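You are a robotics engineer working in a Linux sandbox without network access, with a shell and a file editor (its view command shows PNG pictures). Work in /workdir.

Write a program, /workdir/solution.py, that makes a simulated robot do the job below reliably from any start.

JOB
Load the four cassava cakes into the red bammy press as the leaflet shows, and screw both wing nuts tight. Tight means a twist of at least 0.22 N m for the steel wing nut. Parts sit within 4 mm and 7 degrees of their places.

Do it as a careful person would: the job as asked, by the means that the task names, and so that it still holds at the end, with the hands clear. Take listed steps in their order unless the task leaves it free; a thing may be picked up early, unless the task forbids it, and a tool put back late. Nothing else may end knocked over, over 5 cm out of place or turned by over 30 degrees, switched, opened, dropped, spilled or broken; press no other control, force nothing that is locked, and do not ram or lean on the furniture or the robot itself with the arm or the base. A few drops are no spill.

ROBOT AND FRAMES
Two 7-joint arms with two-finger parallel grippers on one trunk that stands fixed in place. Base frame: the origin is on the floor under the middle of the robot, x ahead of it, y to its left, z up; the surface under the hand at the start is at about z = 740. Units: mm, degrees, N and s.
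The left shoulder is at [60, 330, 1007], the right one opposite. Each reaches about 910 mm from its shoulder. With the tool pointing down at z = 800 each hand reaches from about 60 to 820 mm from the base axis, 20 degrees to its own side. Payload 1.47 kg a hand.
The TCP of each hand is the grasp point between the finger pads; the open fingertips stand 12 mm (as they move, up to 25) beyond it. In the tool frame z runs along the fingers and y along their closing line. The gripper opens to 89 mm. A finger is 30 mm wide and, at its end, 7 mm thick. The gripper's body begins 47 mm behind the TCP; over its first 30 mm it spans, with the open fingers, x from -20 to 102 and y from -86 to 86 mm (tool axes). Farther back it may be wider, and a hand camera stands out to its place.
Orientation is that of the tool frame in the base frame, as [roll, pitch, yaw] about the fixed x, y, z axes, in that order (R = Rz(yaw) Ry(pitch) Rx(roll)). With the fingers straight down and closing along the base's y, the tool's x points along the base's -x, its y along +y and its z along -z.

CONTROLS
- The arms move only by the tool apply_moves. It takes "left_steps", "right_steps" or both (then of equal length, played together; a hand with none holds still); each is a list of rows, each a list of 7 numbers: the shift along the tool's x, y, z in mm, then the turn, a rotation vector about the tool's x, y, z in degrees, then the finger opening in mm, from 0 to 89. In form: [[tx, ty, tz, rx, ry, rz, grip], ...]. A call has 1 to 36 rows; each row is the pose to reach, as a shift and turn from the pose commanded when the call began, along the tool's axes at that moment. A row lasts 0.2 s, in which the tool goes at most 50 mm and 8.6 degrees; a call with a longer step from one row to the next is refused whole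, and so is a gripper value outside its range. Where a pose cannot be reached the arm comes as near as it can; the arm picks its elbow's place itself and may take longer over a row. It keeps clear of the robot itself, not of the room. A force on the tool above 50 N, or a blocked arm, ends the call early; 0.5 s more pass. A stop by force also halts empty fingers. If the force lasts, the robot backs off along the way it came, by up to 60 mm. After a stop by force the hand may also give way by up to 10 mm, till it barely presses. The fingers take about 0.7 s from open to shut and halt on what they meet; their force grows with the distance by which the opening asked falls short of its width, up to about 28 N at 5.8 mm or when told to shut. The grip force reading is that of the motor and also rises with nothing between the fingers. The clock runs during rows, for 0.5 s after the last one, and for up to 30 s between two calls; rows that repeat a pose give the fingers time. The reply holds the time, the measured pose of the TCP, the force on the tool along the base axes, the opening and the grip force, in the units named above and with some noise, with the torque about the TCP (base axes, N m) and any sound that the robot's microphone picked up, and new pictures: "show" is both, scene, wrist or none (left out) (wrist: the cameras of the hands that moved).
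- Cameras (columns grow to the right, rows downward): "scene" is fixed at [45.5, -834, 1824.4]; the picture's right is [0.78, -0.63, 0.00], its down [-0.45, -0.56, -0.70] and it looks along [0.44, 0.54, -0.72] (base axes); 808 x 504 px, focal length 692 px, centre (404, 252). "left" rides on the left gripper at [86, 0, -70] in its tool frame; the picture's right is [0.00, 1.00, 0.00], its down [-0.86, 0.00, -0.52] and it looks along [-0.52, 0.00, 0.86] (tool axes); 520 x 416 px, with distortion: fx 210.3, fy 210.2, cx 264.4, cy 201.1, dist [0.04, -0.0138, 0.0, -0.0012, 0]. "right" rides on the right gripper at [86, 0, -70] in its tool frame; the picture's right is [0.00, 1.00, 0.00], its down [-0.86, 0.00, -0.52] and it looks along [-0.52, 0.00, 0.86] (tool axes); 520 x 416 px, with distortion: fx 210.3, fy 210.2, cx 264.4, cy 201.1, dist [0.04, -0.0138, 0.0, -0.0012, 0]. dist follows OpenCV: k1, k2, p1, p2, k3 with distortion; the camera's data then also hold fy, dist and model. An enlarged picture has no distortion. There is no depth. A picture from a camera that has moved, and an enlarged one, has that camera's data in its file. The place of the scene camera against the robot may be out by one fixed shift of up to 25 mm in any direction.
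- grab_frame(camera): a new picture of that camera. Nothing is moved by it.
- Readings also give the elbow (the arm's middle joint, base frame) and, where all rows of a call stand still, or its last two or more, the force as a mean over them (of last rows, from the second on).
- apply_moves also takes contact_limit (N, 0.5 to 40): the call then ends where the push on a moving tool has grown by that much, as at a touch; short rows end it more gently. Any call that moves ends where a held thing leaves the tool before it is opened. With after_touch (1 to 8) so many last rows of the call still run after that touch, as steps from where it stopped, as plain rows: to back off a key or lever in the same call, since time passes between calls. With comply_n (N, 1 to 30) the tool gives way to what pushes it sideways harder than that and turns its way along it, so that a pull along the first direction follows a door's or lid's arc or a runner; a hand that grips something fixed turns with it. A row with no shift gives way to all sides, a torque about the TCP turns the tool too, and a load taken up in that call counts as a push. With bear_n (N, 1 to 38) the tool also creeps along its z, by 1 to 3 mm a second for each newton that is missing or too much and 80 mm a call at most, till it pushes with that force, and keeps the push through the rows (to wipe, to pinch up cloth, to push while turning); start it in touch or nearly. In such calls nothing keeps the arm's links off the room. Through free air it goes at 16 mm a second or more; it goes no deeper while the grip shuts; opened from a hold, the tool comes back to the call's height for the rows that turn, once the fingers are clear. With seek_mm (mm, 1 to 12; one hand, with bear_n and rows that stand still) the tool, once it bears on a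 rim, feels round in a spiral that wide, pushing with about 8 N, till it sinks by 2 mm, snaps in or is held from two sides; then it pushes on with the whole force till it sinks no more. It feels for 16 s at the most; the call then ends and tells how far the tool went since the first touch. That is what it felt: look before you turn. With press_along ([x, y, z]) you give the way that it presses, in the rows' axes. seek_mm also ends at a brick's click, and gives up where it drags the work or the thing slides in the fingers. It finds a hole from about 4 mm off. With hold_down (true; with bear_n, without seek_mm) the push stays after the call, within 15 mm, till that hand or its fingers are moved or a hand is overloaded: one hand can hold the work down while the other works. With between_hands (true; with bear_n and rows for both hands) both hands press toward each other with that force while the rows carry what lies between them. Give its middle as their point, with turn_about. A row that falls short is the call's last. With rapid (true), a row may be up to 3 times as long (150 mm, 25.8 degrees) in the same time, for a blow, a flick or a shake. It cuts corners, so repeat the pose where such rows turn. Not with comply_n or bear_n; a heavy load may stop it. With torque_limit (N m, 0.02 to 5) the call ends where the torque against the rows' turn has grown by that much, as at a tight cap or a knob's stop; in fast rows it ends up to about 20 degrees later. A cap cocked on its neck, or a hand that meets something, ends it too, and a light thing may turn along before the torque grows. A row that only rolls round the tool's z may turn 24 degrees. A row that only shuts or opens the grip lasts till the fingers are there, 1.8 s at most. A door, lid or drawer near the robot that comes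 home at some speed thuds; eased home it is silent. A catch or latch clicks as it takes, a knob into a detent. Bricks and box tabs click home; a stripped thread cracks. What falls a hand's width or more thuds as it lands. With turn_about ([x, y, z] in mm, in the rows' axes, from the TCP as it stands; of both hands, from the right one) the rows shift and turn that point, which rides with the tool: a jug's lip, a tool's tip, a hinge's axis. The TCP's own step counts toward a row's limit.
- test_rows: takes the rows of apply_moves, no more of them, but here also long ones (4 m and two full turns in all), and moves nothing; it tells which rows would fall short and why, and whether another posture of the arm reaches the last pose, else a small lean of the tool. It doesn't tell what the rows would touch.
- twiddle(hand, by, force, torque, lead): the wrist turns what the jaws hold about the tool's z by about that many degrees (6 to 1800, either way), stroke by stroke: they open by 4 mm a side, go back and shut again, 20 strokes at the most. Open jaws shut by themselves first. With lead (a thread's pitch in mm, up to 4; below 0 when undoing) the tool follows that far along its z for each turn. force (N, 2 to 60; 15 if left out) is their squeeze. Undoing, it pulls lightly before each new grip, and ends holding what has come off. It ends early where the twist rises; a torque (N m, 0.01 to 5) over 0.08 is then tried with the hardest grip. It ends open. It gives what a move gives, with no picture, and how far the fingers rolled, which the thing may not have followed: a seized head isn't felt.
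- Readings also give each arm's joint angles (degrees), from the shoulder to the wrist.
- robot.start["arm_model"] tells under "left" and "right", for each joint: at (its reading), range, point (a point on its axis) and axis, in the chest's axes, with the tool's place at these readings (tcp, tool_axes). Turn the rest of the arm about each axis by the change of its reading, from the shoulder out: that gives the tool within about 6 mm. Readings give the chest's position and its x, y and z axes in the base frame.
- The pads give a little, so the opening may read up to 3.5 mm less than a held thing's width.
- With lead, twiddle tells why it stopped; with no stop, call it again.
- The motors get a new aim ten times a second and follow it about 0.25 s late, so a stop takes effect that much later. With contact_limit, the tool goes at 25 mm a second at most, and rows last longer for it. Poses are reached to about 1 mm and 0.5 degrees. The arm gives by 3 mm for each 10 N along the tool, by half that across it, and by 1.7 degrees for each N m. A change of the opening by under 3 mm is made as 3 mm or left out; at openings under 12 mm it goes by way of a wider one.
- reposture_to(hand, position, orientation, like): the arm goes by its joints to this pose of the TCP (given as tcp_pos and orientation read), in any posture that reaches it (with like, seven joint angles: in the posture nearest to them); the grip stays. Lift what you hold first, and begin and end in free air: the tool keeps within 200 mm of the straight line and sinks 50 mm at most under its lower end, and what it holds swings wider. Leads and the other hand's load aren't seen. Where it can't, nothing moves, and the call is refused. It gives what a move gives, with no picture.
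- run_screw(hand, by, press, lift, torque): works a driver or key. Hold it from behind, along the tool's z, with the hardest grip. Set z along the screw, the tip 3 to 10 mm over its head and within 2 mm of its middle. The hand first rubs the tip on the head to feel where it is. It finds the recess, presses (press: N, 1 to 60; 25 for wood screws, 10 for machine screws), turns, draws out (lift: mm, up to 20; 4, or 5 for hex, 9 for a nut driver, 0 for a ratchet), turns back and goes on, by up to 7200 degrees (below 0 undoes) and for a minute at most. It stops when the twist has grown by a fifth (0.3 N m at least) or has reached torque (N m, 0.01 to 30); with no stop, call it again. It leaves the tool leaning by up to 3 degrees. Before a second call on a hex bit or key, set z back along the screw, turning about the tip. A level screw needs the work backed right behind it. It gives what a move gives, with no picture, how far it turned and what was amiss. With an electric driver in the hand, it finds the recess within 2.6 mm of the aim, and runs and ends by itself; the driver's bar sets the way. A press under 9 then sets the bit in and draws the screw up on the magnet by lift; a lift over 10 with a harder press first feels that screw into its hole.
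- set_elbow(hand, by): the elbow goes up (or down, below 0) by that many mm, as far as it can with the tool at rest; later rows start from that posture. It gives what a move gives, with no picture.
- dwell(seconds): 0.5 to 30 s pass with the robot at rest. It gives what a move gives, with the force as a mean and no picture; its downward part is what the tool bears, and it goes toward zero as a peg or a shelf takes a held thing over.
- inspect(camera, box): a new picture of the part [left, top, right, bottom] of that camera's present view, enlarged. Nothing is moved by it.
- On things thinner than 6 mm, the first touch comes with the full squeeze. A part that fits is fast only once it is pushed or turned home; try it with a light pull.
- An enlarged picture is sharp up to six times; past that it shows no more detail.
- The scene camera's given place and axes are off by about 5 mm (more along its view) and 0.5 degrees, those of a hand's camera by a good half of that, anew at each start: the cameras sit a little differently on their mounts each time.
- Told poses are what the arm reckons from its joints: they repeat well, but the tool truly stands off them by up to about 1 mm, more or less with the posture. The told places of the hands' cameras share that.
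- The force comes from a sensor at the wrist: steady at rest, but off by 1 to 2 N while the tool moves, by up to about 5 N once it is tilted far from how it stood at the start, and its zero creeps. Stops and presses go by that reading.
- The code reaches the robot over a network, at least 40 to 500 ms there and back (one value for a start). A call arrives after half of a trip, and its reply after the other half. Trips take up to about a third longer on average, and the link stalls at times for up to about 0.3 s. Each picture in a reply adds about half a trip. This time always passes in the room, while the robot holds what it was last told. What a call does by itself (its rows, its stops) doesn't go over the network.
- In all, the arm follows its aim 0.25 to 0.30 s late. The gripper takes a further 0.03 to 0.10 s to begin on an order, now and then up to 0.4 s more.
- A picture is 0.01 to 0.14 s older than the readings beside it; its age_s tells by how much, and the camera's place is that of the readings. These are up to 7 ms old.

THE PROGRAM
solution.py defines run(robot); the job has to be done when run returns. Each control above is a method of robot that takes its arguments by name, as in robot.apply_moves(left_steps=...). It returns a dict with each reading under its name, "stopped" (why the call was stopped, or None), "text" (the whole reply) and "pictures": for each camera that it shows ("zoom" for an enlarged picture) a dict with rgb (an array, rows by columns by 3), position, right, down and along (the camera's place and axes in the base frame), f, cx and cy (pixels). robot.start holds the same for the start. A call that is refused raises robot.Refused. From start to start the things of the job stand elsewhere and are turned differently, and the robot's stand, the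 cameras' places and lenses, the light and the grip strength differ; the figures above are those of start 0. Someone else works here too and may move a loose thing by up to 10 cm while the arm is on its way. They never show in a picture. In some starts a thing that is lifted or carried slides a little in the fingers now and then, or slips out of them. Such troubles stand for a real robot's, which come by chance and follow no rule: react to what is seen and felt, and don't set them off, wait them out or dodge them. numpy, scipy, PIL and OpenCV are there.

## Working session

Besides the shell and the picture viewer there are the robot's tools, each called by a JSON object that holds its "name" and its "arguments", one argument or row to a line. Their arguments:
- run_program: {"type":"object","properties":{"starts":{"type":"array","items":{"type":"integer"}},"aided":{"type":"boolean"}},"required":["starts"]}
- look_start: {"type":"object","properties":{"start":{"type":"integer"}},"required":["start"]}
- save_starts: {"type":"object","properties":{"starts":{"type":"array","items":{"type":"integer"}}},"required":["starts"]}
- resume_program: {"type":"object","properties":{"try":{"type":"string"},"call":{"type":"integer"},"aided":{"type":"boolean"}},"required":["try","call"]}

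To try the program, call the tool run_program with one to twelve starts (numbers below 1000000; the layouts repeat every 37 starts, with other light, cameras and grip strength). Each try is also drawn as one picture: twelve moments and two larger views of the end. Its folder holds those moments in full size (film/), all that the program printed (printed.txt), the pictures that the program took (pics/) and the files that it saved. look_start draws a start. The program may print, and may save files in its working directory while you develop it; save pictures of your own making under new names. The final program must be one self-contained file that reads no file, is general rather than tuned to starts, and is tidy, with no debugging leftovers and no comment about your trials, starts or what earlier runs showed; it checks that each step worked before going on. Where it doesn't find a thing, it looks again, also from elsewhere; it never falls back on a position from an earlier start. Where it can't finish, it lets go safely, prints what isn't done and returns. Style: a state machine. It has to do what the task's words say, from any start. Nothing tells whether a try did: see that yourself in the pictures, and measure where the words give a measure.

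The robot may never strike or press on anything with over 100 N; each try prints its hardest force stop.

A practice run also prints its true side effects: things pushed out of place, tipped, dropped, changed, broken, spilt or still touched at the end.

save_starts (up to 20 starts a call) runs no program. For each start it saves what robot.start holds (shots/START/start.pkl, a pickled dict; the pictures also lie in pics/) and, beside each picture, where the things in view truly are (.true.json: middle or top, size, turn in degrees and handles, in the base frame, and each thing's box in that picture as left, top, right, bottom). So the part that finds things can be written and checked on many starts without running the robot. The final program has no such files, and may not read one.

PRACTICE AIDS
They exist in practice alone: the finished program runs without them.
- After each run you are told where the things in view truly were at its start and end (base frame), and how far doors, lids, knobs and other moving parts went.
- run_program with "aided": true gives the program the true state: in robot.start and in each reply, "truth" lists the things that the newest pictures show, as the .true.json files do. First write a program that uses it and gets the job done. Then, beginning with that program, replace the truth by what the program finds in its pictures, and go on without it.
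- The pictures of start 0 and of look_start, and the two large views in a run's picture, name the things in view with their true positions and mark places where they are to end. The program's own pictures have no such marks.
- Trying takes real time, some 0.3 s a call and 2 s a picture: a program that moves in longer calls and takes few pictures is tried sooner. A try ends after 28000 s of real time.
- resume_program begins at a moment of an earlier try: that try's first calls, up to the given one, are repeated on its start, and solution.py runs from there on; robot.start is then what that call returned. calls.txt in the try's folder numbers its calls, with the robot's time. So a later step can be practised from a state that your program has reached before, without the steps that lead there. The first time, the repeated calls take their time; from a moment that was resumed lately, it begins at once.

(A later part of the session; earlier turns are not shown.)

```bash
cd /workdir && sed -n 1,330p src/g_job.py
```

```text
# ---------------------------------------------------------------- the job

# Places on the table over which the hands look, and the halves of the picture that they enlarge.
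SURVEY = {"left": ((470, 260), (770, 220)), "right": ((480, -130), (780, -170), (720, -540), (460, -520))}
SURVEY_TWISTS = ((18.0, 25.0), (310.0, 320.0), (50.0, 65.0), (160.0, 180.0, 200.0))
TILES = ((10, 15, 270, 223), (250, 15, 510, 223))
ANY_TWIST = np.arange(40.0, 321.0, 20.0)

# Heights of a cake's top over where it should be: the range of a flat one, and the least of one on the rim.
CAKE_FLAT, CAKE_ON_RIM, NUDGES = (-4.5, 2.5), 28.0, 3
# How far over its seat a part's foot may stop and still be in.
SEATING = {"ring": 3.0, "cake": 3.5, "plunger": 5.0, "bar": 4.0, "nut": 1.8}
# If it stops higher than this, the hand feels round for the hole.
FEELING = {**SEATING, "cake": np.inf, "nut": 0.6}
# A nut is turned by its hub; it may slip by the backlash before the pads meet its wings.
HUB, NUT_OPENING, BACKLASH = 18.0, 52.0, 24.0
# The twist (N m) at which the nuts are left, and the most that is used to draw a high bar home or to slacken a nut.
TIGHT, TIGHTEST, LOOSENING = 0.5, 0.8, 1.1
# A nut that gets tight this far over its place shows that the bar hangs on the stud; it is eased down so often.
HANGING, EASINGS = 1.7, 3
# A part that shifts in the fingers more often than this is put down and taken anew.
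REPLANS = 2
# The job is given up after so many steps in which no part has gone in.
PATIENCE = 70


class Job:
    """The state machine: each state does one step and gives the name of the next."""

    def __init__(self, robot):
        self.robot, self.world, readings = robot, World(), dict(robot.start)
        self.hands = [Hand(robot, name, readings, self.world) for name in ("right", "left")]
        self.planner = Planner(self.world, self.hands)
        self.hand, self.move, self.held = self.hands[0], None, None
        self.focus, self.lost, self.wedged = None, None, None
        self.surveys, self.steps, self.misses, self.replans, self.nudges, self.easings = 0, 0, 0, 0, 0, 0
        self.verified, self.emptied, self.run_down, self.tight = set(), set(), set(), set()
        self.torque, self.reviewed = TIGHT, False

    def run(self, state="prepare"):
        while state:
            stage(self, state)  #dev
            self.steps += 1
            try:
                state = getattr(self, state)() if self.steps < PATIENCE + 20 * (self.held is not None) else None
            except (Trouble, self.robot.Refused, ValueError, LookupError) as trouble:
                print(f"Step '{state}' did not work out: {trouble}")
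                note("TROUBLE", trouble)  #dev
                self.misses += 1
                state = "recover" if state != "recover" else "choose" if self.held is None else "let_go"
        self.finish()

    def use(self, hand):
        """Gives this hand the table to itself."""
        for other in self.hands:
            if other is not hand:
                other.park()
        if hand.winding > 60:
            hand.park()
        self.hand = hand

    def seat(self, part):
        """Books a part as being in its place."""
        self.world.parts = [other for other in self.world.parts
                            if other.slot is not None or np.linalg.norm(other.middle - part.middle) > 15] + [part]
        self.steps, self.nudges, self.planner.spoilt = 0, 0, []

    def prepare(self):
        """Brings both arms from wherever they start into their usual posture."""
        for hand in self.hands:
            hand.park()
        return "survey"

    # Finding

    def survey(self):
        """Looks over the whole table, and measures the cameras on the press the first time."""
        views, twists = [], SURVEY_TWISTS[self.surveys % len(SURVEY_TWISTS)]
        self.steps += 12
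        for hand in reversed(self.hands):
            self.use(hand)
            for point in SURVEY[hand.name]:
                pose = hand.viewpoint(np.array([*point, TABLE]), 420, twists, 10)
                if pose:
                    hand.travel(pose, 89)
                    views += [(hand, hand.view(tile)) for tile in TILES]
        self.surveys += 1
        if not all(hand.calibrated for hand in self.hands):
            self.world.find_fixtures([view for _, view in views])
            if "press" not in self.world.fixtures:
                return "survey"
            self.world.find_bar([view for _, view in views])
            for hand in self.hands:
                if not hand.calibrated:
                    self.use(hand)
                    hand.calibrate(0.7 if any(other.calibrated for other in self.hands) else 8)
                    note("calibrated", hand.name, hand.calibrated, hand.correction, self.world.press.p)  #dev
        views = [view.correct(hand.correction) for hand, view in views]
        self.world.find_fixtures(views)
        self.world.find_bar(views)
        for view in views:
            self.world.observe(view)
        for kind in set(self.world.missing()) - {"bar"}:
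            for view in views:
                self.world.find_small_things(view, kind)
            if kind in self.world.missing():
                self.world.find_propped(views, kind)
        note("missing", self.world.missing(), " ".join(f"{p.kind[0]}{p.middle[:2].round().astype(int)}{round(p.pose.lean)}" for p in self.world.loose()))  #dev
        return "choose"

    def watch(self, point, distance, radius, twists):
        """A picture of this point, by the hand in use if it can get to a place for it."""
        for hand in sorted(self.hands, key=lambda hand: hand is not self.hand):
            pose = hand.viewpoint(point, distance, twists)
            if pose:
                self.use(hand)
                hand.travel(pose, 89)
                return hand.look(point, radius)
        return None

    def search(self):
        """Looks round the place where a part was lost, from up to three sides."""
        kind, twists, views = self.lost, ANY_TWIST, []
        for distance, radius in ((400, 330),) * 2 if kind == "bar" else ((230, 125), (330, 190), (230, 125)):
            view = self.watch(self.focus, distance, radius, twists) if len(twists) else None
            if view is None:
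                continue
            views.append(view)
            twists = twists[np.abs(twists - self.hand.twist) > 70]
            draw(view, SHAPES["press"], self.world.press)  #dev
            for slot in self.world.free_slots(kind) if kind == self.next_kind() else ():
                part = self.world.in_slot(view, kind, slot)
                if part:
                    self.seat(part)
            if kind == "bar":
                self.world.find_bar([view])
            self.world.observe(view)
            if kind != "bar":
                self.world.find_small_things(view, kind)
            note("missing", self.world.missing())  #dev
            if kind not in self.world.missing():
                return "choose"
        if kind != "bar":
            self.world.find_propped(views, kind)
        for slot in self.world.open_slots(kind) if kind == "cake" == self.next_kind() and self.nudges < NUDGES else ():
            if any(self.world.filled(view, slot) for view in views):
                self.wedged = slot
                return "nudge"
        return "choose"

    def next_kind(self):
        return next((kind for kind in COUNT if self.world.free_slots(kind)), None)

    def surplus(self):
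        """The kind that has just filled its slots, if one of its parts is still seen lying about."""
        kinds = [kind for kind in COUNT if self.world.seated(kind)][-1:]
        return next((kind for kind in kinds if kind not in self.verified | {"bar", "nut"}
                     and self.world.loose(kind) and not self.world.free_slots(kind)), None)

    def verify(self):
        """Looks into each slot of the kind with a part too many, and forgets the parts that are not there."""
        self.lost = self.surplus()
        for slot, part in self.world.seated(self.lost).items():
            view = self.watch(part.middle, 230, 50, ANY_TWIST)
            if view and not (self.world.filled(view, slot) if self.lost == "cake"
                             else self.world.in_slot(view, self.lost, slot)):
                self.world.parts.remove(part)
                self.focus = part.middle
        if self.world.free_slots(self.lost):
            return "search"
        self.verified.add(self.lost)
        return "choose"

    def choose(self):
        kind = self.next_kind()
        if self.surplus():
            return "verify"
        if kind is None:
            return "screw"
        self.move = self.planner.clearing(kind)
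        if self.move is None and self.in_the_way():
            return "unload"
        self.move = self.move or self.planner.plan(kind)
        if self.move is None:
            return "survey"
        self.misses, self.replans = 0, 0
        note("move", self.move.part.kind, self.move.hand.name, self.move.slot, round(self.move.cost), self.move.part.middle, round(self.move.part.pose.lean), "tilt", round(180 - self.move.pick.lean), round(180 - self.move.place.lean))  #dev
        return "fetch"

    def in_the_way(self):
        """The slots, not emptied before, whose rings stand close to a stray; near and empty ones first."""
        rings = {} if self.world.seated("bar") else self.world.seated("ring")
        gaps = [(flat_distance(ring.middle, stray.middle), slot)
                for slot, ring in rings.items() for stray in self.world.strays() if slot not in self.emptied]
        cakes = self.world.seated("cake")
        return [slot for gap, slot in sorted(gaps, key=lambda pair: pair[0] + 15 * (pair[1] in cakes)) if gap < 62]

    def unload(self):
        """Books a ring that keeps the fingers from a stray, and what it holds, as parts to be taken off."""
        slot = self.in_the_way()[0]
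        self.emptied.add(slot)
        for part in self.world.parts:
            part.slot = None if part.slot == slot else part.slot
        self.steps = 0
        return "choose"

    # Moving a part

    def fetch(self):
        """Looks at the part from close by, and takes it."""
        move, hand, part = self.move, self.move.hand, self.move.part
        self.focus, self.lost = part.middle, part.kind
        if is_round(part.kind, part.pose):
            part.pose = Pose(part.pose.p, about_z(heading(move.pick.R[:, 1]) - 90))
        self.planner.spoilt.append(move.pick)
        self.use(hand)
        if part.kind == "bar" and move.slot is not None:
            self.sight_studs()
        hand.travel(move.pick.raised(HOVER), move.opening)
        before, part.sharpness = part.pose, 0.0
        view = hand.look(part.middle, 180 if part.kind == "bar" else 95)
        self.world.observe(view)
        draw(view, part.shape, part.pose)  #dev
        if part.last_view is not view:
            note("pick shift [0 0 0] False")  #dev
            self.world.parts = [other for other in self.world.parts if other is not part]
            return "search" if part.kind in self.world.missing() else "choose"
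        change = turn_vector(part.pose.R @ before.R.T)
        pick = move.pick.turned(about_z(change[2]), self.focus).shifted(part.middle - self.focus)
        pick = pick.raised(np.clip(move.pick.p[2] - pick.p[2], -2, 2))
        around, above = hand.gaps(pick.p[None], pick.R[None], move.opening, part)
        note("pick shift", pick.p - move.pick.p, change.round(), "gap", round(around.min(), 1))  #dev
        if around.min() < 0 or above.min() < -0.5 or flat_norm(change) > 12 or abs(change[2]) > 15:
            return "choose"
        hand.go_straight(pick.raised(42))
        hand.settle(pick.raised(42), 0.7)
        if hand.lower(pick, 6, 4) > 2:
            raise Trouble(f"the fingers met something on their way to the {part.kind}")
        if part.kind == "cake":
            hand.pinch(move.width)
        else:
            hand.set_opening(move.width - 9, rows=3)
        self.world.parts.remove(part)
        as_planned = hand.gripping and (-9 if part.kind == "cake" else -6) < hand.read("opening") - move.width < 3
        if not as_planned and not (part.kind == "nut" and not part.upright and hand.snatch()):
            raise Trouble(f"the fingers missed the {part.kind}")
        across, self.move = hand.pose.R[:, 1], move._replace(pick=pick)
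        self.held = hand.pose.inverse() @ part.pose.shifted(across * dot(hand.pose.p - pick.p, across))
        return "carry"

    def sight_studs(self):
        """Measures the studs from where the hand is going to hold the bar, which will hide them."""
        hand, press, shifts = self.hand, self.world.press, []
        hand.travel(self.move.place.raised(50), 89)
        studs = sorted((press((x, 0, STUD_TOP - TABLE)) for x in STUDS), key=lambda stud: flat_distance(stud, hand.pose.p))
        for stud in studs:
            view = hand.look(stud - 25 * UP, 40)
            screens = self.world.screens(stud, but=[SHAPES["press"]])
            shape = SHAPES["stud from above" if angle_between(view.eye - stud, UP) < 12 else "stud"]
            fit = view.locate(shape, [Pose(stud)], 7, (3, 3, 0.01, 0.01, 0.01, 0.01), screens)
            note("stud", round(fit.quality, 2), fit.count, fit.pose.p - stud)  #dev
            draw(view, shape, fit.pose, screens)  #dev
            if fit.quality < 0.5:
                break
            shifts.append(fit.pose.p - stud)
        if shifts:
            along = studs[1] - studs[0]
            angle = wrap(heading(along + shifts[-1] - shifts[0]) - heading(along))
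            self.world.fixtures["press"] = press.turned(about_z(angle), studs[0]).shifted(shifts[0] * (1, 1, 0))

    def carry(self):
        """Takes the part over its goal; under the bar it leaves what room it can for an end that sags."""
        hand, move, part = self.hand, self.move, self.move.part
        foot = (move.place @ self.held).p[2]
        goal = move.place.raised(50 if move.slot is None else RIM[part.kind] + 26 - foot)
        rooms = (60, 45, 30, 15) if part.kind == "bar" and not self.misses else ()
        room = next((room for room in rooms if hand.slack(goal.raised(room).p, goal.R) > 0), 0)
        load = self.held(skin(part.shape.solids, 12))
        hand.travel(goal.raised(room), load=np.vstack([load, load - room * UP @ goal.R]))
        return "set_down" if move.slot is None else "set_in"

    def fit_held(self):
        """A picture of the held part, and the fit of its outline."""
        hand, kind = self.hand, self.move.part.kind
        tool, shape = hand.pose, SHAPES["squeezed cake" if kind == "cake" else kind]
        expected, freedom = tool @ self.held, (3, 0.7, 3, 1.5, 6, 0.1 if kind == "cake" else 2)
        if kind == "bar":
            view = hand.look(expected((np.sign(expected.local(tool.p)[0]) * 125, 0, 0)), 80)
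        else:
            view = hand.look(expected(shape.middle) - 14 * UP, 56)
        fit = view.fit(shape, expected, freedom, frame=tool.R, reaches=FAR[1:])
        if fit.quality < 0.8:
            rolls = (-20, -10, 0, 10, 20) if kind == "nut" else (0,)
            poses = [(expected @ Pose(np.zeros(3), about_z(roll))).turned(turn(pitch * tool.R[:, 1]), tool.p).raised(-drop)
                     for roll, pitch, drop in product(rolls, range(-24, 25, 6), np.arange(-3, 13, 1.5))]
            fit = max(fit, view.locate(shape, poses, 3, freedom, frame=tool.R), key=lambda fit: fit.quality)
        if kind == "bar":
            # Its long edges do not tell how far it has slid along; the holes do.
            slid = [fit.pose @ Pose([x, 0, 0]) for x in range(-14, 15)]
            holes = view.locate(SHAPES["bar holes"], slid, 0, (1, 0.3, 0.01, 0.01, 0.01, 0.01), frame=fit.pose.R)
            fit = view.fit(shape, holes.pose, freedom, frame=tool.R, reaches=(0.7, 0.7)) if holes.quality > 0.4 else fit
        note("held", round(fit.quality, 2), fit.count, tool.local(fit.pose.p) - self.held.p, "lean", round(fit.pose.lean, 1))  #dev
        draw(view, shape, fit.pose)  #dev
        return view, fit

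    def holding(self):
        """Whether a part is in the fingers; a cake is held so lightly that only a picture may tell."""
        return self.held is not None and (
            self.hand.gripping or self.move.part.kind == "cake" and self.fit_held()[1].quality > 0.7)

    def measure_held(self):
        """Finds how the part sits in the fingers; gives the picture (None if unclear) and whether it has shifted."""
        kind, before = self.move.part.kind, self.hand.pose @ self.held
        if not self.holding():
            raise Trouble(f"the {kind} has left the fingers")
        view, fit = self.fit_held()
        if fit.quality < (FAIR_FIT if looks_like(view, kind, fit.pose) else 0.7):
            return None, False
        self.held = self.hand.pose.inverse() @ fit.pose
        return view, angle_between(fit.pose.axis, before.axis) > 6

    def measure_seat(self, view):
        """Where the held part is to sit, as this picture shows its seat, its stud or its ring (None: no ring)."""
        kind, slot = self.move.part.kind, self.move.slot
        screens = [(SHAPES[kind], self.hand.pose @ self.held)]
        if kind in ("cake", "plunger") and not self.world.sight_ring(view, slot, screens):
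            return None
        seat = self.world.slot_pose(kind, slot)
        if kind not in ("ring", "nut"):
            return seat
```

```bash
cd /workdir && sed -n 330,620p src/g_job.py
```

```text
            return seat
        shape, start = SHAPES["seat" if kind == "ring" else "stud"], Pose([*seat.p[:2], RIM[kind]])
        screens += [(part.shape, part.pose) for part in self.world.parts if part.slot is not None]
        fit = view.locate(shape, [start], 5, (3, 3, 0.8, 0.01, 0.01, 0.01), screens)
        note("target", round(fit.quality, 2), fit.count, fit.pose.p - start.p)  #dev
        draw(view, shape, fit.pose, screens, True)  #dev
        return seat.shifted(fit.pose.p - start.p) if fit.quality > FAIR_FIT else seat

    def change_goal(self, to_slot):
        self.replans += 1
        self.move = self.planner.replan(self.move, self.held, to_slot and self.replans <= REPLANS)
        note("new goal", self.move.slot, self.move.place.p, round(180 - self.move.place.lean))  #dev
        return "carry"

    def set_in(self):
        """Lines the part up with its place by one picture of both, and lowers it gently."""
        hand, move, kind = self.hand, self.move, self.move.part.kind
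        view, shifted = self.measure_held()
        if shifted or view is None:
            return self.change_goal(shifted)
        seat = self.measure_seat(view)
        if seat is None:
            self.world.parts = [part for part in self.world.parts if (part.kind, part.slot) != ("ring", move.slot)]
            return self.change_goal(False)
        held = stood_up(hand.pose @ self.held)
        yaw = wrap(2 * (heading(seat.R[:, 0]) - heading(held.R[:, 0]))) / 2 if kind == "bar" else 0.0
        place = Pose(seat.p, about_z(yaw) @ held.R) @ self.held.inverse()
        entry = place.raised(RIM[kind] + 3 - FOOT[kind])
        hand.go_straight(entry, 6)
        hand.settle(entry)
        self.insert(kind, place, max(0.0, FINGER_FLOOR[kind] - lowest_finger(place, move.width)))
        return "release"

    def insert(self, kind, place, lift):
        """Lowers the hand to its place, or to that much over it; sways and feels round where the part catches."""
        hand, (force, step) = self.hand, {"cake": (2.5, 0.7), "nut": (4, 0.7)}.get(kind, (4, 1.5))

        def height():
            return hand.pose.p[2] - place.p[2] - lift

        def sway():
            hand.wiggle()
            hand.lower(hand.pose.raised(-2 - height()), force, step)
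            note("wiggled: off", hand.pose.p - place.p)  #dev

        hand.lower(place.raised(lift or -2), force, step)
        note("lowered: off", hand.pose.p - place.raised(lift).p, "lift", round(lift, 1))  #dev
        if kind in ("ring", "plunger") and height() > FEELING[kind]:
            sway()
        if height() > FEELING[kind]:
            hand.seek(4)
            note("sought: off", hand.pose.p - place.raised(lift).p)  #dev
        if kind == "bar" and height() < 2 * SEATING[kind]:
            sway()
        if height() > SEATING[kind]:
            raise Trouble(f"the {kind} does not go in")
        if kind == "plunger" and height() < -3:
            # The fingertips must not open inside the ring.
            hand.go_straight(place.raised(lift), 3)

    def set_down(self):
        """Puts the part on the table, to be taken again in a better way."""
        hand, move, part = self.hand, self.move, self.move.part
        view, shifted = self.measure_held()
        if shifted or view is None:
            return self.change_goal(False) if shifted and self.replans <= 2 * REPLANS else "let_go"
        held = move.place @ self.held
        floor = self.world.floor(held.p)
        height = min(held(part.shape.corners)[:, 2].min(), lowest_finger(move.place, move.width) - 1.5) - floor
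        hand.go_straight(move.place.raised(7 - height), 12)
        hand.lower(move.place.raised(-0.5 - height), 3, 1.0)
        held = hand.pose @ self.held
        pose = part.shape.resting(stood_up(held).R if held.lean < 42 else held.R, held(part.shape.middle), floor)
        self.world.parts.append(Part(part.kind, pose))
        return "release"

    def let_go(self):
        """Lowers a part that it cannot see, or can take nowhere, onto whatever is under it."""
        hand = self.hand
        self.move = self.move._replace(slot=None)
        hand.lower(hand.pose.raised(TABLE + 2 - lowest_finger(hand.pose, self.move.width)), 3, 3)
        return "release"

    def release(self):
        """Opens in two steps for a cake, and widely round a nut that sits loosely on its stud."""
        hand, move = self.hand, self.move
        self.focus = (hand.pose @ self.held)(move.part.shape.middle)
        width = max(move.width, hand.read("opening"))
        for gap in {"cake": (2, 8), "nut": (8 if move.slot is None else 30,)}.get(move.part.kind, (8,)):
            hand.set_opening(width + gap)
        self.held, start = None, hand.pose
        hand.go(straight(start, start.raised(12), 4) + straight(start.raised(12), start.raised(60), 16))
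        return "check"

    def check(self):
        """Looks whether the part has stayed where it was let go."""
        kind, slot = self.move.part.kind, self.move.slot
        if slot is None:
            self.world.observe(self.hand.look(self.focus, 95))
            return "search" if kind in self.world.missing() else "choose"
        seat = self.world.slot_pose(kind, slot)
        view = self.hand.look(seat(SHAPES[kind].middle), 200 if kind == "bar" else 50)
        part = self.world.in_slot(view, kind, slot)
        if part:
            self.seat(part)
            return "choose"
        if kind == "cake" and self.world.filled(view, slot):
            self.wedged = slot
            return "nudge"
        return "search"

    def nudge(self):
        """Feels how high a cake lies in its ring and rubs a wedged one flat; one that stays on edge is a stray."""
        seat = self.world.slot_pose("cake", self.wedged)
        flat = FOOT["plunger"] + fingertip(0)
        hand, over = self.planner.upright_stance(Pose([*seat.p[:2], flat + 42], tool_axes(0.0, 0.0)), ALL_ROUND, 20)
        self.focus, self.lost = seat.p, "cake"
        self.nudges += 1
        self.use(hand)
        hand.travel(over, 0)
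        hand.settle(over)
        for force in (3.0, 3.5, 4.0, 4.0, None):
            hand.lower(over.raised(-49), 2, 0.7)
            height = hand.pose.p[2] - flat
            note("nudged: height", round(height, 1))  #dev
            if not force or not CAKE_FLAT[1] < height < CAKE_ON_RIM:
                break
            hand.rub(Pose([*over.p[:2], hand.pose.p[2]], over.R), force)
            hand.go_straight(Pose([*over.p[:2], hand.pose.p[2] + 5], over.R), 3)
        hand.go_straight(over.raised(15), 12)
        hand.set_opening(70)
        if CAKE_FLAT[0] < height <= CAKE_FLAT[1]:
            self.seat(Part("cake", seat, slot=self.wedged))
            return "choose"
        if self.nudges > 1 and CAKE_FLAT[1] < height < CAKE_ON_RIM:
            on_edge = SHAPES["cake"].resting(turn([90, 0, 0]), seat.p, PLATE_TOP)
            self.world.parts.append(Part("cake", on_edge, propped=True))
            return "choose"
        return "search"

    def recover(self):
        """Draws back; tries again with a part that is still in the fingers, or else looks for it."""
        hand = self.hand
        if self.holding():
            hand.follow(straight(hand.pose, hand.pose.raised(np.clip(940 - hand.pose.p[2], 1, 32)), 6))
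            if self.misses > 4:
                return "let_go"
            return self.change_goal(False) if self.misses >= 2 else "carry"
        if self.held is not None:
            self.focus, self.held = (hand.pose @ self.held).p * (1, 1, 0) + PLATE_TOP * UP, None
        if hand.asked < 80:
            hand.set_opening(max(hand.asked, hand.read("opening")) + 12)
        hand.follow(straight(hand.pose, hand.pose.raised(np.clip(940 - hand.pose.p[2], 10, HOVER)), 10))
        return "search" if self.lost in self.world.missing() else "choose"

    # Screwing

    def measure_nut(self, slot):
        """Finds how a nut is turned and how far down its stud it has come."""
        nut = self.world.seated("nut")[slot]
        view = self.hand.look(nut.middle, 40)
        poses = [Pose(nut.pose.p, about_z(angle)).raised(rise) for angle in range(0, 180, 4) for rise in (-4, -2, 0, 2, 4)]
        fit = view.locate(nut.shape, poses, 5, (1.5, 1.5, 3, 2, 2, 20))
        note("nut", slot, round(fit.quality, 2), fit.count, fit.pose.p, round(heading(fit.pose.R[:, 0])), "lean", round(fit.pose.lean, 1))  #dev
        draw(view, nut.shape, fit.pose)  #dev
        if fit.quality < FAIR_FIT:
            self.world.parts.remove(nut)
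            self.focus, self.lost = nut.middle, "nut"
            raise Trouble("the nut is not on its stud")
        nut.pose = stood_up(fit.pose)
        return nut.pose.p[2]

    def over_nut(self, nut):
        """The hand, and its pose, whose pads close on the nut's hub with the wings between them."""
        tool = Pose(nut.pose.p + (5 + fingertip(HUB)) * UP, tool_axes(heading(nut.pose.R[:, 0]), 0.0))
        return self.planner.upright_stance(tool, np.array([0.0, 180.0]), NUT_OPENING, nut)

    def turn_nut(self, slot, height, step, torque, way=1):
        """Screws a nut down (way 1) or up (-1) to this height by half turns; gives the angle if it gets tight before."""
        nut = self.world.seated("nut")[slot]
        hand, tool = self.over_nut(nut)
        self.use(hand)
        hand.travel(tool.raised(45), NUT_OPENING)
        wanted = way * (self.measure_nut(slot) - height) / THREAD_PITCH * 360
        tool = min((Pose(nut.pose.p + (5 + fingertip(HUB)) * UP, tool_axes(heading(nut.pose.R[:, 0]) + half, 0.0))
                    for half in (0, 180)), key=lambda pose: pose.gap(hand.pose)[1])
        hand.go_straight(tool.raised(24), 10)
        hand.settle(tool.raised(24), 0.7)
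        if hand.lower(tool, 5, 3) > 2:
            raise Trouble("the fingers met something on their way to the nut")
        turned, tight = 0.0, False
        while not tight and turned < wanted - 10:
            if turned:
                hand.roll(-180 * way, 22.5, torque)
                hand.settle(Pose(tool.p - way * THREAD_PITCH * turned / 360 * UP, hand.pose.R), 0.9)
            hand.set_opening(HUB - 9)
            if not -4 < hand.read("opening") - HUB < 8:
                raise Trouble("the fingers missed the nut")
            before = hand.twist
            tight = hand.roll(way * np.clip(100 + way * hand.side * (before - 180), 15, wanted - turned + 5), step, torque)
            turned += abs(hand.twist - before) + 0.1
            hand.set_opening(NUT_OPENING)
        note("turned", round(turned), "of", round(wanted), tight)  #dev
        nut.pose = nut.pose.raised(-way * THREAD_PITCH * turned / 360)
        hand.go_straight(hand.pose.raised(45), 10)
        self.measure_nut(slot)
        return turned if tight else None

    def screw(self):
        """Runs both nuts down until they are nearly on the bar, so that it stays level."""
        for slot in sorted(set(self.world.seated("nut")) - self.run_down, reverse=self.hand.side > 0):
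            self.turn_nut(slot, BAR_TOP + 2.5, 22.5, 0.7 * TIGHT)
            self.run_down.add(slot)
        return "tighten"

    def nut_heights(self):
        return {slot: nut.pose.p[2] for slot, nut in self.world.seated("nut").items()}

    def tighten(self):
        """Tightens the nuts evenly and in turn, until neither gives any more and the bar is home."""
        heights = self.nut_heights()
        slot = max(set(heights) - self.tight, key=heights.get)
        even = np.clip(min(heights.values()) - 0.7, BAR_TOP - 4, BAR_TOP + 0.2)
        self.steps += 1
        turned = self.turn_nut(slot, BAR_TOP - 4 if self.tight else even, 5, self.torque)
        if turned is None:
            self.tight = set()
            return "tighten"
        heights = self.nut_heights()
        if heights[slot] > BAR_TOP + HANGING and self.easings < EASINGS:
            self.tight, self.easings = set(), self.easings + 1
            return "ease"
        self.tight = {slot} | (self.tight if turned < BACKLASH + 25 else set())
        if len(self.tight) < len(heights):
            return "tighten"
        if max(heights.values()) > BAR_TOP + 0.7 and self.torque < TIGHTEST:
            self.tight, self.torque = set(), TIGHTEST
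            return "tighten"
        self.tight = {slot for slot, height in heights.items() if height < BAR_TOP + HANGING}
        return "review"

    def ease(self):
        """Slackens both nuts, and sways the end of the bar that hangs on its stud until it drops."""
        heights, press = self.nut_heights(), self.world.press
        for slot in sorted(heights, key=heights.get):
            self.turn_nut(slot, max(heights[slot] + 0.5, BAR_TOP + 2.5), 5, LOOSENING, way=-1)
        height, _, width = HOLD["bar"]
        point = press((np.sign(STUDS[max(heights, key=heights.get)]) * 66, 0, FOOT["bar"] + height + 2 - TABLE))
        tool = grip_pose(point, heading(press.R[:, 0]), 0, FOOT["bar"] + 4, width)
        hand, tool = self.planner.upright_stance(tool, np.array([0.0, 180.0]), width + 14, self.world.seated("bar")[0])
        self.use(hand)
        hand.travel(tool.raised(50), width + 14)
        if hand.lower(tool, 5, 3) < 2:
            hand.set_opening(width - 9, rows=3)
            hand.wiggle()
            hand.set_opening(width + 14)
        hand.go_straight(tool.raised(50), 12)
        return "tighten"

    def review(self):
        """Draws back to where the hand's camera sees the whole press, and checks the bar."""
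        hand, middle = self.hands[0], self.world.slot_pose("bar", 0).p
        self.use(hand)
        hand.travel(hand.viewpoint(middle, 350, np.arange(230.0, 311, 20)) or hand.parking, 89)
        self.reviewed = self.world.in_slot(hand.look(middle, 200), "bar", 0) is not None
        return None

    def finish(self):
        """Tells what is not done, and in that case takes the hands out of the way."""
        undone = [f"{kind} {slot + 1} is not in its place" for kind in COUNT for slot in self.world.free_slots(kind)]
        undone += [f"nut {slot + 1} is not down and tight" for slot in range(COUNT["nut"]) if slot not in self.tight]
        if not undone:
            print("The press is loaded and both nuts are tight" + ("." if self.reviewed else "; the last look was unclear."))
            return
        print("Not done: " + "; ".join(undone) + ".")
        for hand in self.hands:
            try:
                if hand is self.hand and self.held is not None:
                    self.let_go()
                hand.set_opening(max(hand.asked, hand.read("opening") + 10))
                hand.park()
            except (Trouble, self.robot.Refused) as trouble:
                print(f"The {hand.name} arm stays where it is: {trouble}")


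def run(robot):
    Job(robot).run()
```

```bash
cd /workdir && cat src/f_plan.py
```

```text
# ---------------------------------------------------------------- planning

# Of an upright part: the height of the grip on it, the least height of the fingertips, its width.
HOLD = {"ring": (24, 10, 51), "cake": (17, 9, 42), "plunger": (31, 17, 22), "bar": (11, 2, 34), "nut": (16.5, 4, 39.5)}
# Of a part on its side: the cost of each grip, the same three measures, and the steepest tilt of the tool.
LYING_HOLDS = {"ring": [(0, 18, 12, 51, 45)], "cake": [(0, 11, 9, 42, 45)],
               "plunger": [(0, 33, 2, 22, 20), (10, 5.5, 12, 43, 45)]}
# How low the fingertips may go when a part is set in.
FINGER_FLOOR = {"ring": 769.0, "cake": 798.0, "plunger": 798.0, "bar": 823.0, "nut": 842.0}
TILTS = (0, 5, -5, 10, -10, 20, -20, 30, -30, 38, -38, 45, -45)
ALL_ROUND = np.arange(0.0, 360.0, 10.0)
HOVER = 70.0
# Grips on a lying nut: the closing line's angle to the wings, and its cost.
NUT_HOLDS = [(0, 0), (90, 60)] + [(side * angle, cost) for side in (1, -1)
                                  for angle, cost in ((17, 30), (33, 25), (48, 90), (62, 110), (76, 110))]
LAST_RESORT = 300

# How the tool may lean when it puts a part down: forward or back, and to the side.
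LEANINGS = np.array(list(product(np.arange(-58.0, 48, 5), (0, 8, -8, 16, -16, 24, -24))))
LEANING_AXES = turn(LEANINGS[:, 1:] * (1, 0, 0)) @ tool_axes(0.0, LEANINGS[:, 0])

Hold = namedtuple("Hold", "cost point across width lowest steepest shifts tilt_cost", defaults=[(0, 8, -8), 0.5])
Grip = namedtuple("Grip", "cost tool width")
Goal = namedtuple("Goal", "cost pose turns slot")
Move = namedtuple("Move", "cost hand part width opening pick place slot")


def grip_pose(point, yaw, tilt, lowest, width):
    """The tool pose whose pads close on the point with their lowest corner at this height."""
    R = tool_axes(yaw, float(tilt))
    sine, cosine, height = abs(R[2, 0]), -R[2, 2], point[2] - lowest
    behind = max(min(5, 0.65 * height, height / (sine + cosine)), (height - PAD_HALF * sine) / cosine)
    aside = PAD_HALF - (height - behind * cosine) / sine if tilt else 0.0
    return Pose(point + (behind - fingertip(width)) * R[:, 2] + aside * np.sign(R[2, 0]) * R[:, 0], R)


def lowest_finger(tool, width):
    return tool([(x * PAD_HALF, y * (width / 2 + 9), fingertip(width)) for x in (1, -1) for y in (1, -1)])[:, 2].min()


def is_round(kind, pose):
    """Whether the part looks the same from all sides."""
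    return kind not in ("nut", "bar") and pose.lean < 12


def holds(kind, pose):
    """Where the fingers can close on a part that lies at this pose."""
    if pose.lean < 25:
        height, lowest, width = HOLD[kind]
        if kind == "bar":
            return [Hold(x / 4, (side * x, 0, height), (0, -side, 0), width, lowest, 40, (0,))
                    for x in (30, 50, 70) for side in (1, -1)]
        across = (1, 0, 0) if kind == "nut" or is_round(kind, pose) else np.cross(UP, pose.R[2])
        found = [Hold(0, (0, 0, height), across, width, lowest, 45)]
        if kind == "nut":
            found += [Hold(20 + abs(angle), (0, 0, 8), toward(90.0 + angle), 18, 2, 30) for angle in (0, 15, -15)]
        return found
    return nut_holds(pose) if kind == "nut" else lying_holds(kind, pose)


def lying_holds(kind, pose):
    """Where the fingers can close on a round part that lies on its side: across it, more or less deeply, or on its faces."""
    found, foot = [], pose(SHAPES[kind].corners)[:, 2].min()
    for cost, height, lowest, width, steepest in LYING_HOLDS[kind]:
        point = np.array([0.0, 0.0, height])
        level = pose(point)[2] - foot
        found += [Hold(cost + extra, point, np.cross(UP, pose.R[2]), width, low, steepest)
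                  for extra, low in ((0, min(lowest, level - 6)), (25, level - 6), (70, level - 0.3))]
    if kind != "plunger" and 60 < pose.lean < 120:
        found.append(Hold(50, point + 6 * pose.R[2], UP, 2 * height, level + 3, 20 if kind == "cake" else 45))
    return found


def roll_of(pose):
    """To which side a lying nut has rolled onto a wing; 0 if its wings are level."""
    return int(np.sign(pose.R[2, 0]) * (abs(pose.R[2, 0]) > 0.19))


def nut_holds(pose):
    """Where the fingers can close on a nut that lies on its side, by their angle to its wings."""
    found, corners = [], SHAPES["nut"].corners * (1, 0, 1)
    foot, rolled = pose(SHAPES["nut"].corners)[:, 2].min(), roll_of(pose)
    for angle, cost in NUT_HOLDS:
        # A wing tip that lies on the table gives a finger no hold; the slanted edge under it does.
        cost += LAST_RESORT * (rolled != 0 and angle not in (-33 * rolled, 90))
        across = turn([0, angle, 0])[:, 0]
        span = corners @ across
        ends = np.array([corners[np.abs(span - end) < 0.3].mean(0) for end in (span.min(), span.max())])
        heights = pose(ends)[:, 2] - foot
        low = heights.min() < 7
        point = ends.mean(0) - pose.R[2] * (heights.mean() - max(4.2, heights.min()))
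        found.append(Hold(cost, point, across, np.ptp(span), 0.2 if low else 1.5, 45,
                          (0, 5, -5) if abs(angle) < 45 else (0,), 2.5 if low else 0.9))
    return found


def grips(kind, pose):
    """Ways to hold a part, the cheapest first."""
    found, foot = [], pose(SHAPES[kind].corners)[:, 2].min()
    ways = (-90,) if kind == "bar" or is_round(kind, pose) else (-90, 90)
    for hold, way, tilt in product(holds(kind, pose), ways, TILTS):
        if abs(tilt) <= hold.steepest:
            yaw, cost = heading(pose.R @ hold.across) + way, hold.tilt_cost * abs(tilt)
            tool = grip_pose(pose(hold.point), yaw, tilt, foot + hold.lowest, hold.width)
            for shift in hold.shifts if abs(tilt) <= 10 else (0,):
                found.append(Grip(hold.cost + cost + 0.3 * shift ** 2,
                                  pose.inverse() @ tool.shifted(shift * toward(yaw)), hold.width))
    return sorted((grip for grip in found if kind != "bar" or sees_hole(pose @ grip.tool, pose)), key=lambda grip: grip.cost)


def sees_hole(tool, bar):
    """Whether the hand's camera sees the bar out to beyond its nearer hole."""
    end = bar((np.sign(bar.local(tool.p)[0]) * (STUDS[1] + 14), 0, 18))
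    there = (tool @ Pose(CAMERA_PLACE, CAMERA_AXES)).local(end)
    return there[2] > 0 and there[1] / there[2] * CAMERA_FOCAL + CAMERA_CENTRE[1] > 15


class Planner:
    """Chooses the hand, the grip and the goal for the next part."""

    def __init__(self, world, hands):
        self.world, self.hands = world, hands
        self.spoilt, self.known = [], {}

    def stances(self, hand, tool, pivot, turns, opening, without=None):
        """The tool pose turned round a pivot: what each turn costs (inf if it cannot be), and the poses."""
        key = (hand.name, np.r_[tool.p, pivot, 100 * tool.R.ravel(), len(turns), opening].round().tobytes())
            positions, axes = pivot + about_z(turns) @ (tool.p - pivot), about_z(turns) @ tool.R
            above = np.maximum(positions + 50 * UP, np.minimum(positions + 105 * UP, positions * (1, 1, 0) + 925 * UP))
            slack = np.minimum(hand.slack(positions, axes), hand.slack(above, axes))
            costs = np.where(slack > 0, 0.4 * np.maximum(0, 25 - slack), np.inf)
            reached = np.flatnonzero(slack > 0)
            if len(reached):
                swept = without is not None and without.propped
                around, above = hand.gaps(positions[reached], axes[reached], opening, without, swept=swept)
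                costs[reached] += np.sqrt((np.maximum(0, 8 - around) ** 2).sum(1))
                costs[reached[(around.min(1) < 1.2) | (above.min(1) < 0.5)]] = np.inf
            for pose in self.spoilt:
                costs += 40 * ((flat_norm(positions - pose.p) < 25) & (angle_between(axes[..., 0], pose.R[:, 0]) < 28))
            self.known[key] = costs, positions, axes

    def best_move(self, part, pose, goals):
        """The cheapest move of a part that lies at this pose to one of goals(grip)."""
        best = None
        turns = ALL_ROUND if is_round(part.kind, pose) else np.zeros(1)
        key = np.r_[pose.p, pose.R.ravel()].tobytes()
            self.known[key] = grips(part.kind, pose)
        for grip in self.known[key]:
            if best and grip.cost + 15 > best.cost:
                break
            targets = goals(grip)
            for hand in self.hands if targets else ():
                for gap, cost in ((7, 0), (4, 15)):
                    picks = self.stances(hand, pose @ grip.tool, pose.p, turns, grip.width + 2 * gap, part)
                    if np.isfinite(picks[0]).any():
                        break
                else:
                    continue
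                twists = hand.twist_of(*picks[1:])
                starts = grip.cost + cost + picks[0] + 0.02 * np.abs(twists - hand.twist)
                for goal in targets:
                    places = self.stances(hand, goal.pose @ grip.tool, goal.pose.p, goal.turns, grip.width + 8, part)
                    totals = (starts[:, None] + goal.cost + places[0]
                              + 0.05 * np.abs(twists[:, None] - hand.twist_of(*places[1:])))
                    i, j = np.unravel_index(totals.argmin(), totals.shape)
                    if totals[i, j] < (best.cost if best else np.inf):
                        best = Move(totals[i, j], hand, part, grip.width, grip.width + 2 * gap,
                                    Pose(picks[1][i], picks[2][i]), Pose(places[1][j], places[2][j]), goal.slot)
        return best

    def slot_goal(self, kind, slot, grip):
        pose = self.world.slot_pose(kind, slot)
        lift = max(0.0, FINGER_FLOOR[kind] - lowest_finger(pose @ grip.tool, grip.width))
        steep = angle_between(grip.tool.axis, -UP) > 31 and kind != "bar"
        return Goal(np.inf if steep else 0, pose.raised(lift), np.array([0.0, 180.0]) if kind == "bar" else ALL_ROUND, slot)

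    def table_goal(self, part, R, spot, grip, turns=ALL_ROUND, cost=0.0):
        pose = part.shape.resting(R, spot, self.world.floor(spot))
        lift = max(0.0, self.world.floor(spot) + 1.5 - lowest_finger(pose @ grip.tool, grip.width))
        return Goal(cost + 3 * lift, pose.raised(lift), turns, None)

    def spots(self, part, near):
        """Open places on the table, the best first."""
        grid = disc(480, 30) + self.world.press.p + 12 * UP
        grid = grid[self.world.on_table(grid, 70) & (grid[:, 0] > 340) & (grid[:, 0] < self.world.press.p[0] + 120)]
        room = self.world.distance(grid, 110, part)
        reach = np.min([flat_norm(grid - hand.shoulder) for hand in self.hands], axis=0)
        costs = (0.4 * (110 - room) + 0.03 * (flat_norm(grid - near) + flat_norm(grid - self.world.press.p))
                 + 0.1 * np.maximum(0, np.abs(reach - 500) - 80))
        chosen = []
        for index in np.argsort(costs):
            if room[index] > part.shape.size + 12 and all(flat_distance(grid[index], s) > 70 for _, s in chosen):
                chosen.append((costs[index], grid[index]))
        return chosen[:20]

    def standing_goals(self, part, grip, spots):
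        """Ways to put a part down so nearly upright that it settles on its foot."""
        axes = LEANING_AXES @ grip.tool.R.T
        rests = angle_between(axes[..., 2], UP)
        costs = 0.8 * rests + 2 * np.maximum(0, rests - 28) + 0.5 * np.abs(LEANINGS[:, 1])
        return [self.table_goal(part, axes[index], spot, grip, cost=cost + costs[index])
                for index in costs.argsort()[:4] if rests[index] < 37 for cost, spot in spots]

    def onward(self, part, pose, spots):
        """The move that sets an upright part in, or that stands a fallen one up."""
        def goals(grip):
            if pose.lean < 25:
                return [self.slot_goal(part.kind, slot, grip) for slot in self.world.free_slots(part.kind)]
            return self.standing_goals(part, grip, spots)

        return self.best_move(part, pose, goals)

    def replan(self, move, held, to_slot):
        """A new goal for a part that has shifted in the fingers or would not go in; at worst, where it was taken."""
        self.known = {}
        hand, part, grip = move.hand, move.part, Grip(0, held.inverse(), move.width)
        pose = hand.pose @ held
        spots = self.spots(part, pose.p)[:6]
        choices = ([self.slot_goal(part.kind, move.slot, grip)] if to_slot else [],
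                   self.standing_goals(part, grip, spots),
                   [self.table_goal(part, pose.R, spot, grip, cost=cost) for cost, spot in spots],
                   [self.table_goal(part, part.pose.R, part.middle, grip, np.zeros(1))])
        for goals in choices:
            moves = []
            for goal in goals:
                costs, positions, axes = self.stances(hand, goal.pose @ grip.tool, goal.pose.p, goal.turns, move.width + 8)
                costs = costs + goal.cost + 0.1 * np.abs(hand.twist_of(positions, axes) - hand.twist)
                best = costs.argmin()
                moves.append(move._replace(cost=costs[best], place=Pose(positions[best], axes[best]), slot=goal.slot))
            if any(np.isfinite(option.cost) for option in moves):
                return min(moves, key=lambda option: option.cost)
        return move._replace(place=move.pick, slot=None)

    def upright_stance(self, tool, turns, opening, without=None):
        """The hand that best takes this tool pose, turned round its own axis, and the turned pose."""
        self.known, options = {}, []
        for hand in self.hands:
            costs, positions, axes = self.stances(hand, tool, tool.p, turns, opening, without)
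            costs = (costs + 0.1 * np.abs(hand.twist_of(positions, axes) - 180 - 30 * hand.side)
                     + 0.02 * flat_distance(tool.p, hand.pose.p))
            options.append((costs.min(), hand, Pose(positions[costs.argmin()], axes[costs.argmin()])))
        cost, hand, pose = min(options, key=lambda option: option[0])
        if not np.isfinite(cost):
            raise Trouble("neither hand can stand upright there")
        return hand, pose

    def detour(self, part):
        """A move to another place on the table from which the part can go on."""
        fallback, attitudes = None, [part.pose.R]
        if part.kind == "nut" and not part.upright and not roll_of(part.pose):
            # On its hub alone a nut rolls away; tipped onto both wings it lies still.
            attitudes.insert(0, turn([np.copysign(FALLEN["nut"][-1][0], part.pose.R[2, 1]), 0, 0]))
        spots = [spot for _, spot in self.spots(part, part.middle)
                 if not part.upright or flat_distance(spot, part.middle) > 40]
        for attitude, spot in product(attitudes, spots[:20 if part.upright else 4]):
            moves = []
            for angle in [0.0] if part.upright else np.arange(0.0, 360.0, 30.0):
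                R, turns = about_z(angle) @ attitude, ALL_ROUND if part.upright else np.zeros(1)
                move = self.best_move(part, part.pose, lambda grip: [self.table_goal(part, R, spot, grip, turns)])
                lying = move and part.shape.resting(move.place.R @ move.pick.R.T @ part.pose.R, spot)
                after = move and self.onward(part, lying, [(0, spot)])
                fallback = fallback or move
                if after:
                    moves.append(move._replace(cost=move.cost + 0.3 * after.cost))
            if moves:
                return min(moves, key=lambda move: move.cost)
        return fallback

    def roundabout(self, part):
        """A move over the table for a part that cannot go straight into the press."""
        move = None if part.upright else self.onward(part, part.pose, self.spots(part, part.middle)[:5])
        if move and move.cost < LAST_RESORT:
            return move
        return min(filter(None, (move, self.detour(part))), key=lambda move: move.cost, default=None)

    def before_bar(self, bar):
        """A move that brings out a nut which is much harder to get at once the bar is on its studs."""
        for nut in self.world.loose("nut"):
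            lying, bar.pose, self.known = bar.pose, self.world.slot_pose("bar", 0), {}
            later = self.onward(nut, nut.pose, self.spots(nut, nut.middle)[:5]) or self.detour(nut)
            bar.pose, self.known = lying, {}
            now = self.roundabout(nut)
            if now and (later is None or now.cost < later.cost - 50):
                return now
        return None

    def clearing(self, kind):
        """A move that takes a stray off the press, or straight into its place if a part of its kind is due."""
        self.known, strays = {}, self.world.strays()
        for stray in strays:
            move = len(strays) == 1 and stray.kind == kind and self.direct(strays) or self.roundabout(stray)
            if move:
                return move
        return None

    def plan(self, kind):
        """The next move that brings a part of this kind nearer to its place."""
        self.known, parts = {}, self.world.loose(kind)
        move = parts and (kind == "bar" and self.before_bar(parts[0]) or self.direct(parts))
        for way, part in product((self.roundabout, self.make_room), parts):
            move = move or way(part)
        return move or None

    def direct(self, parts):
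        """The cheapest move straight into the press, of those that share the slots out best."""
        kind = parts[0].kind
        moves = [[self.best_move(part, part.pose, lambda grip: [self.slot_goal(kind, slot, grip)])
                  if part.upright and slot in self.world.open_slots(kind, part) else None
                  for slot in self.world.free_slots(kind)] for part in parts]
        costs = np.array([[move.cost if move else 500 for move in row] for row in moves])
        chosen = [moves[i][j] for i, j in zip(*linear_sum_assignment(costs)) if moves[i][j]]
        return min(chosen, key=lambda move: move.cost + 0.02 * flat_distance(move.pick.p, move.hand.pose.p), default=None)

    def make_room(self, part):
        """A move that takes a neighbour away from a part that no grip fits."""
        def gap(other):
            return part.shape.distance(part.pose.local(other.middle[None]), 999)[0] - other.shape.size

        for other in sorted((other for other in self.world.loose() if other is not part), key=gap)[:4]:
            if other.kind != "bar" and gap(other) < 60:
                far = [spot for _, spot in self.spots(other, other.middle)
                       if flat_distance(spot, part.middle) > part.shape.size + 120]
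                move = self.best_move(other, other.pose, lambda grip: [
                    self.table_goal(other, other.pose.R, spot, grip) for spot in far[:5]])
                if move:
                    return move
        return None
```

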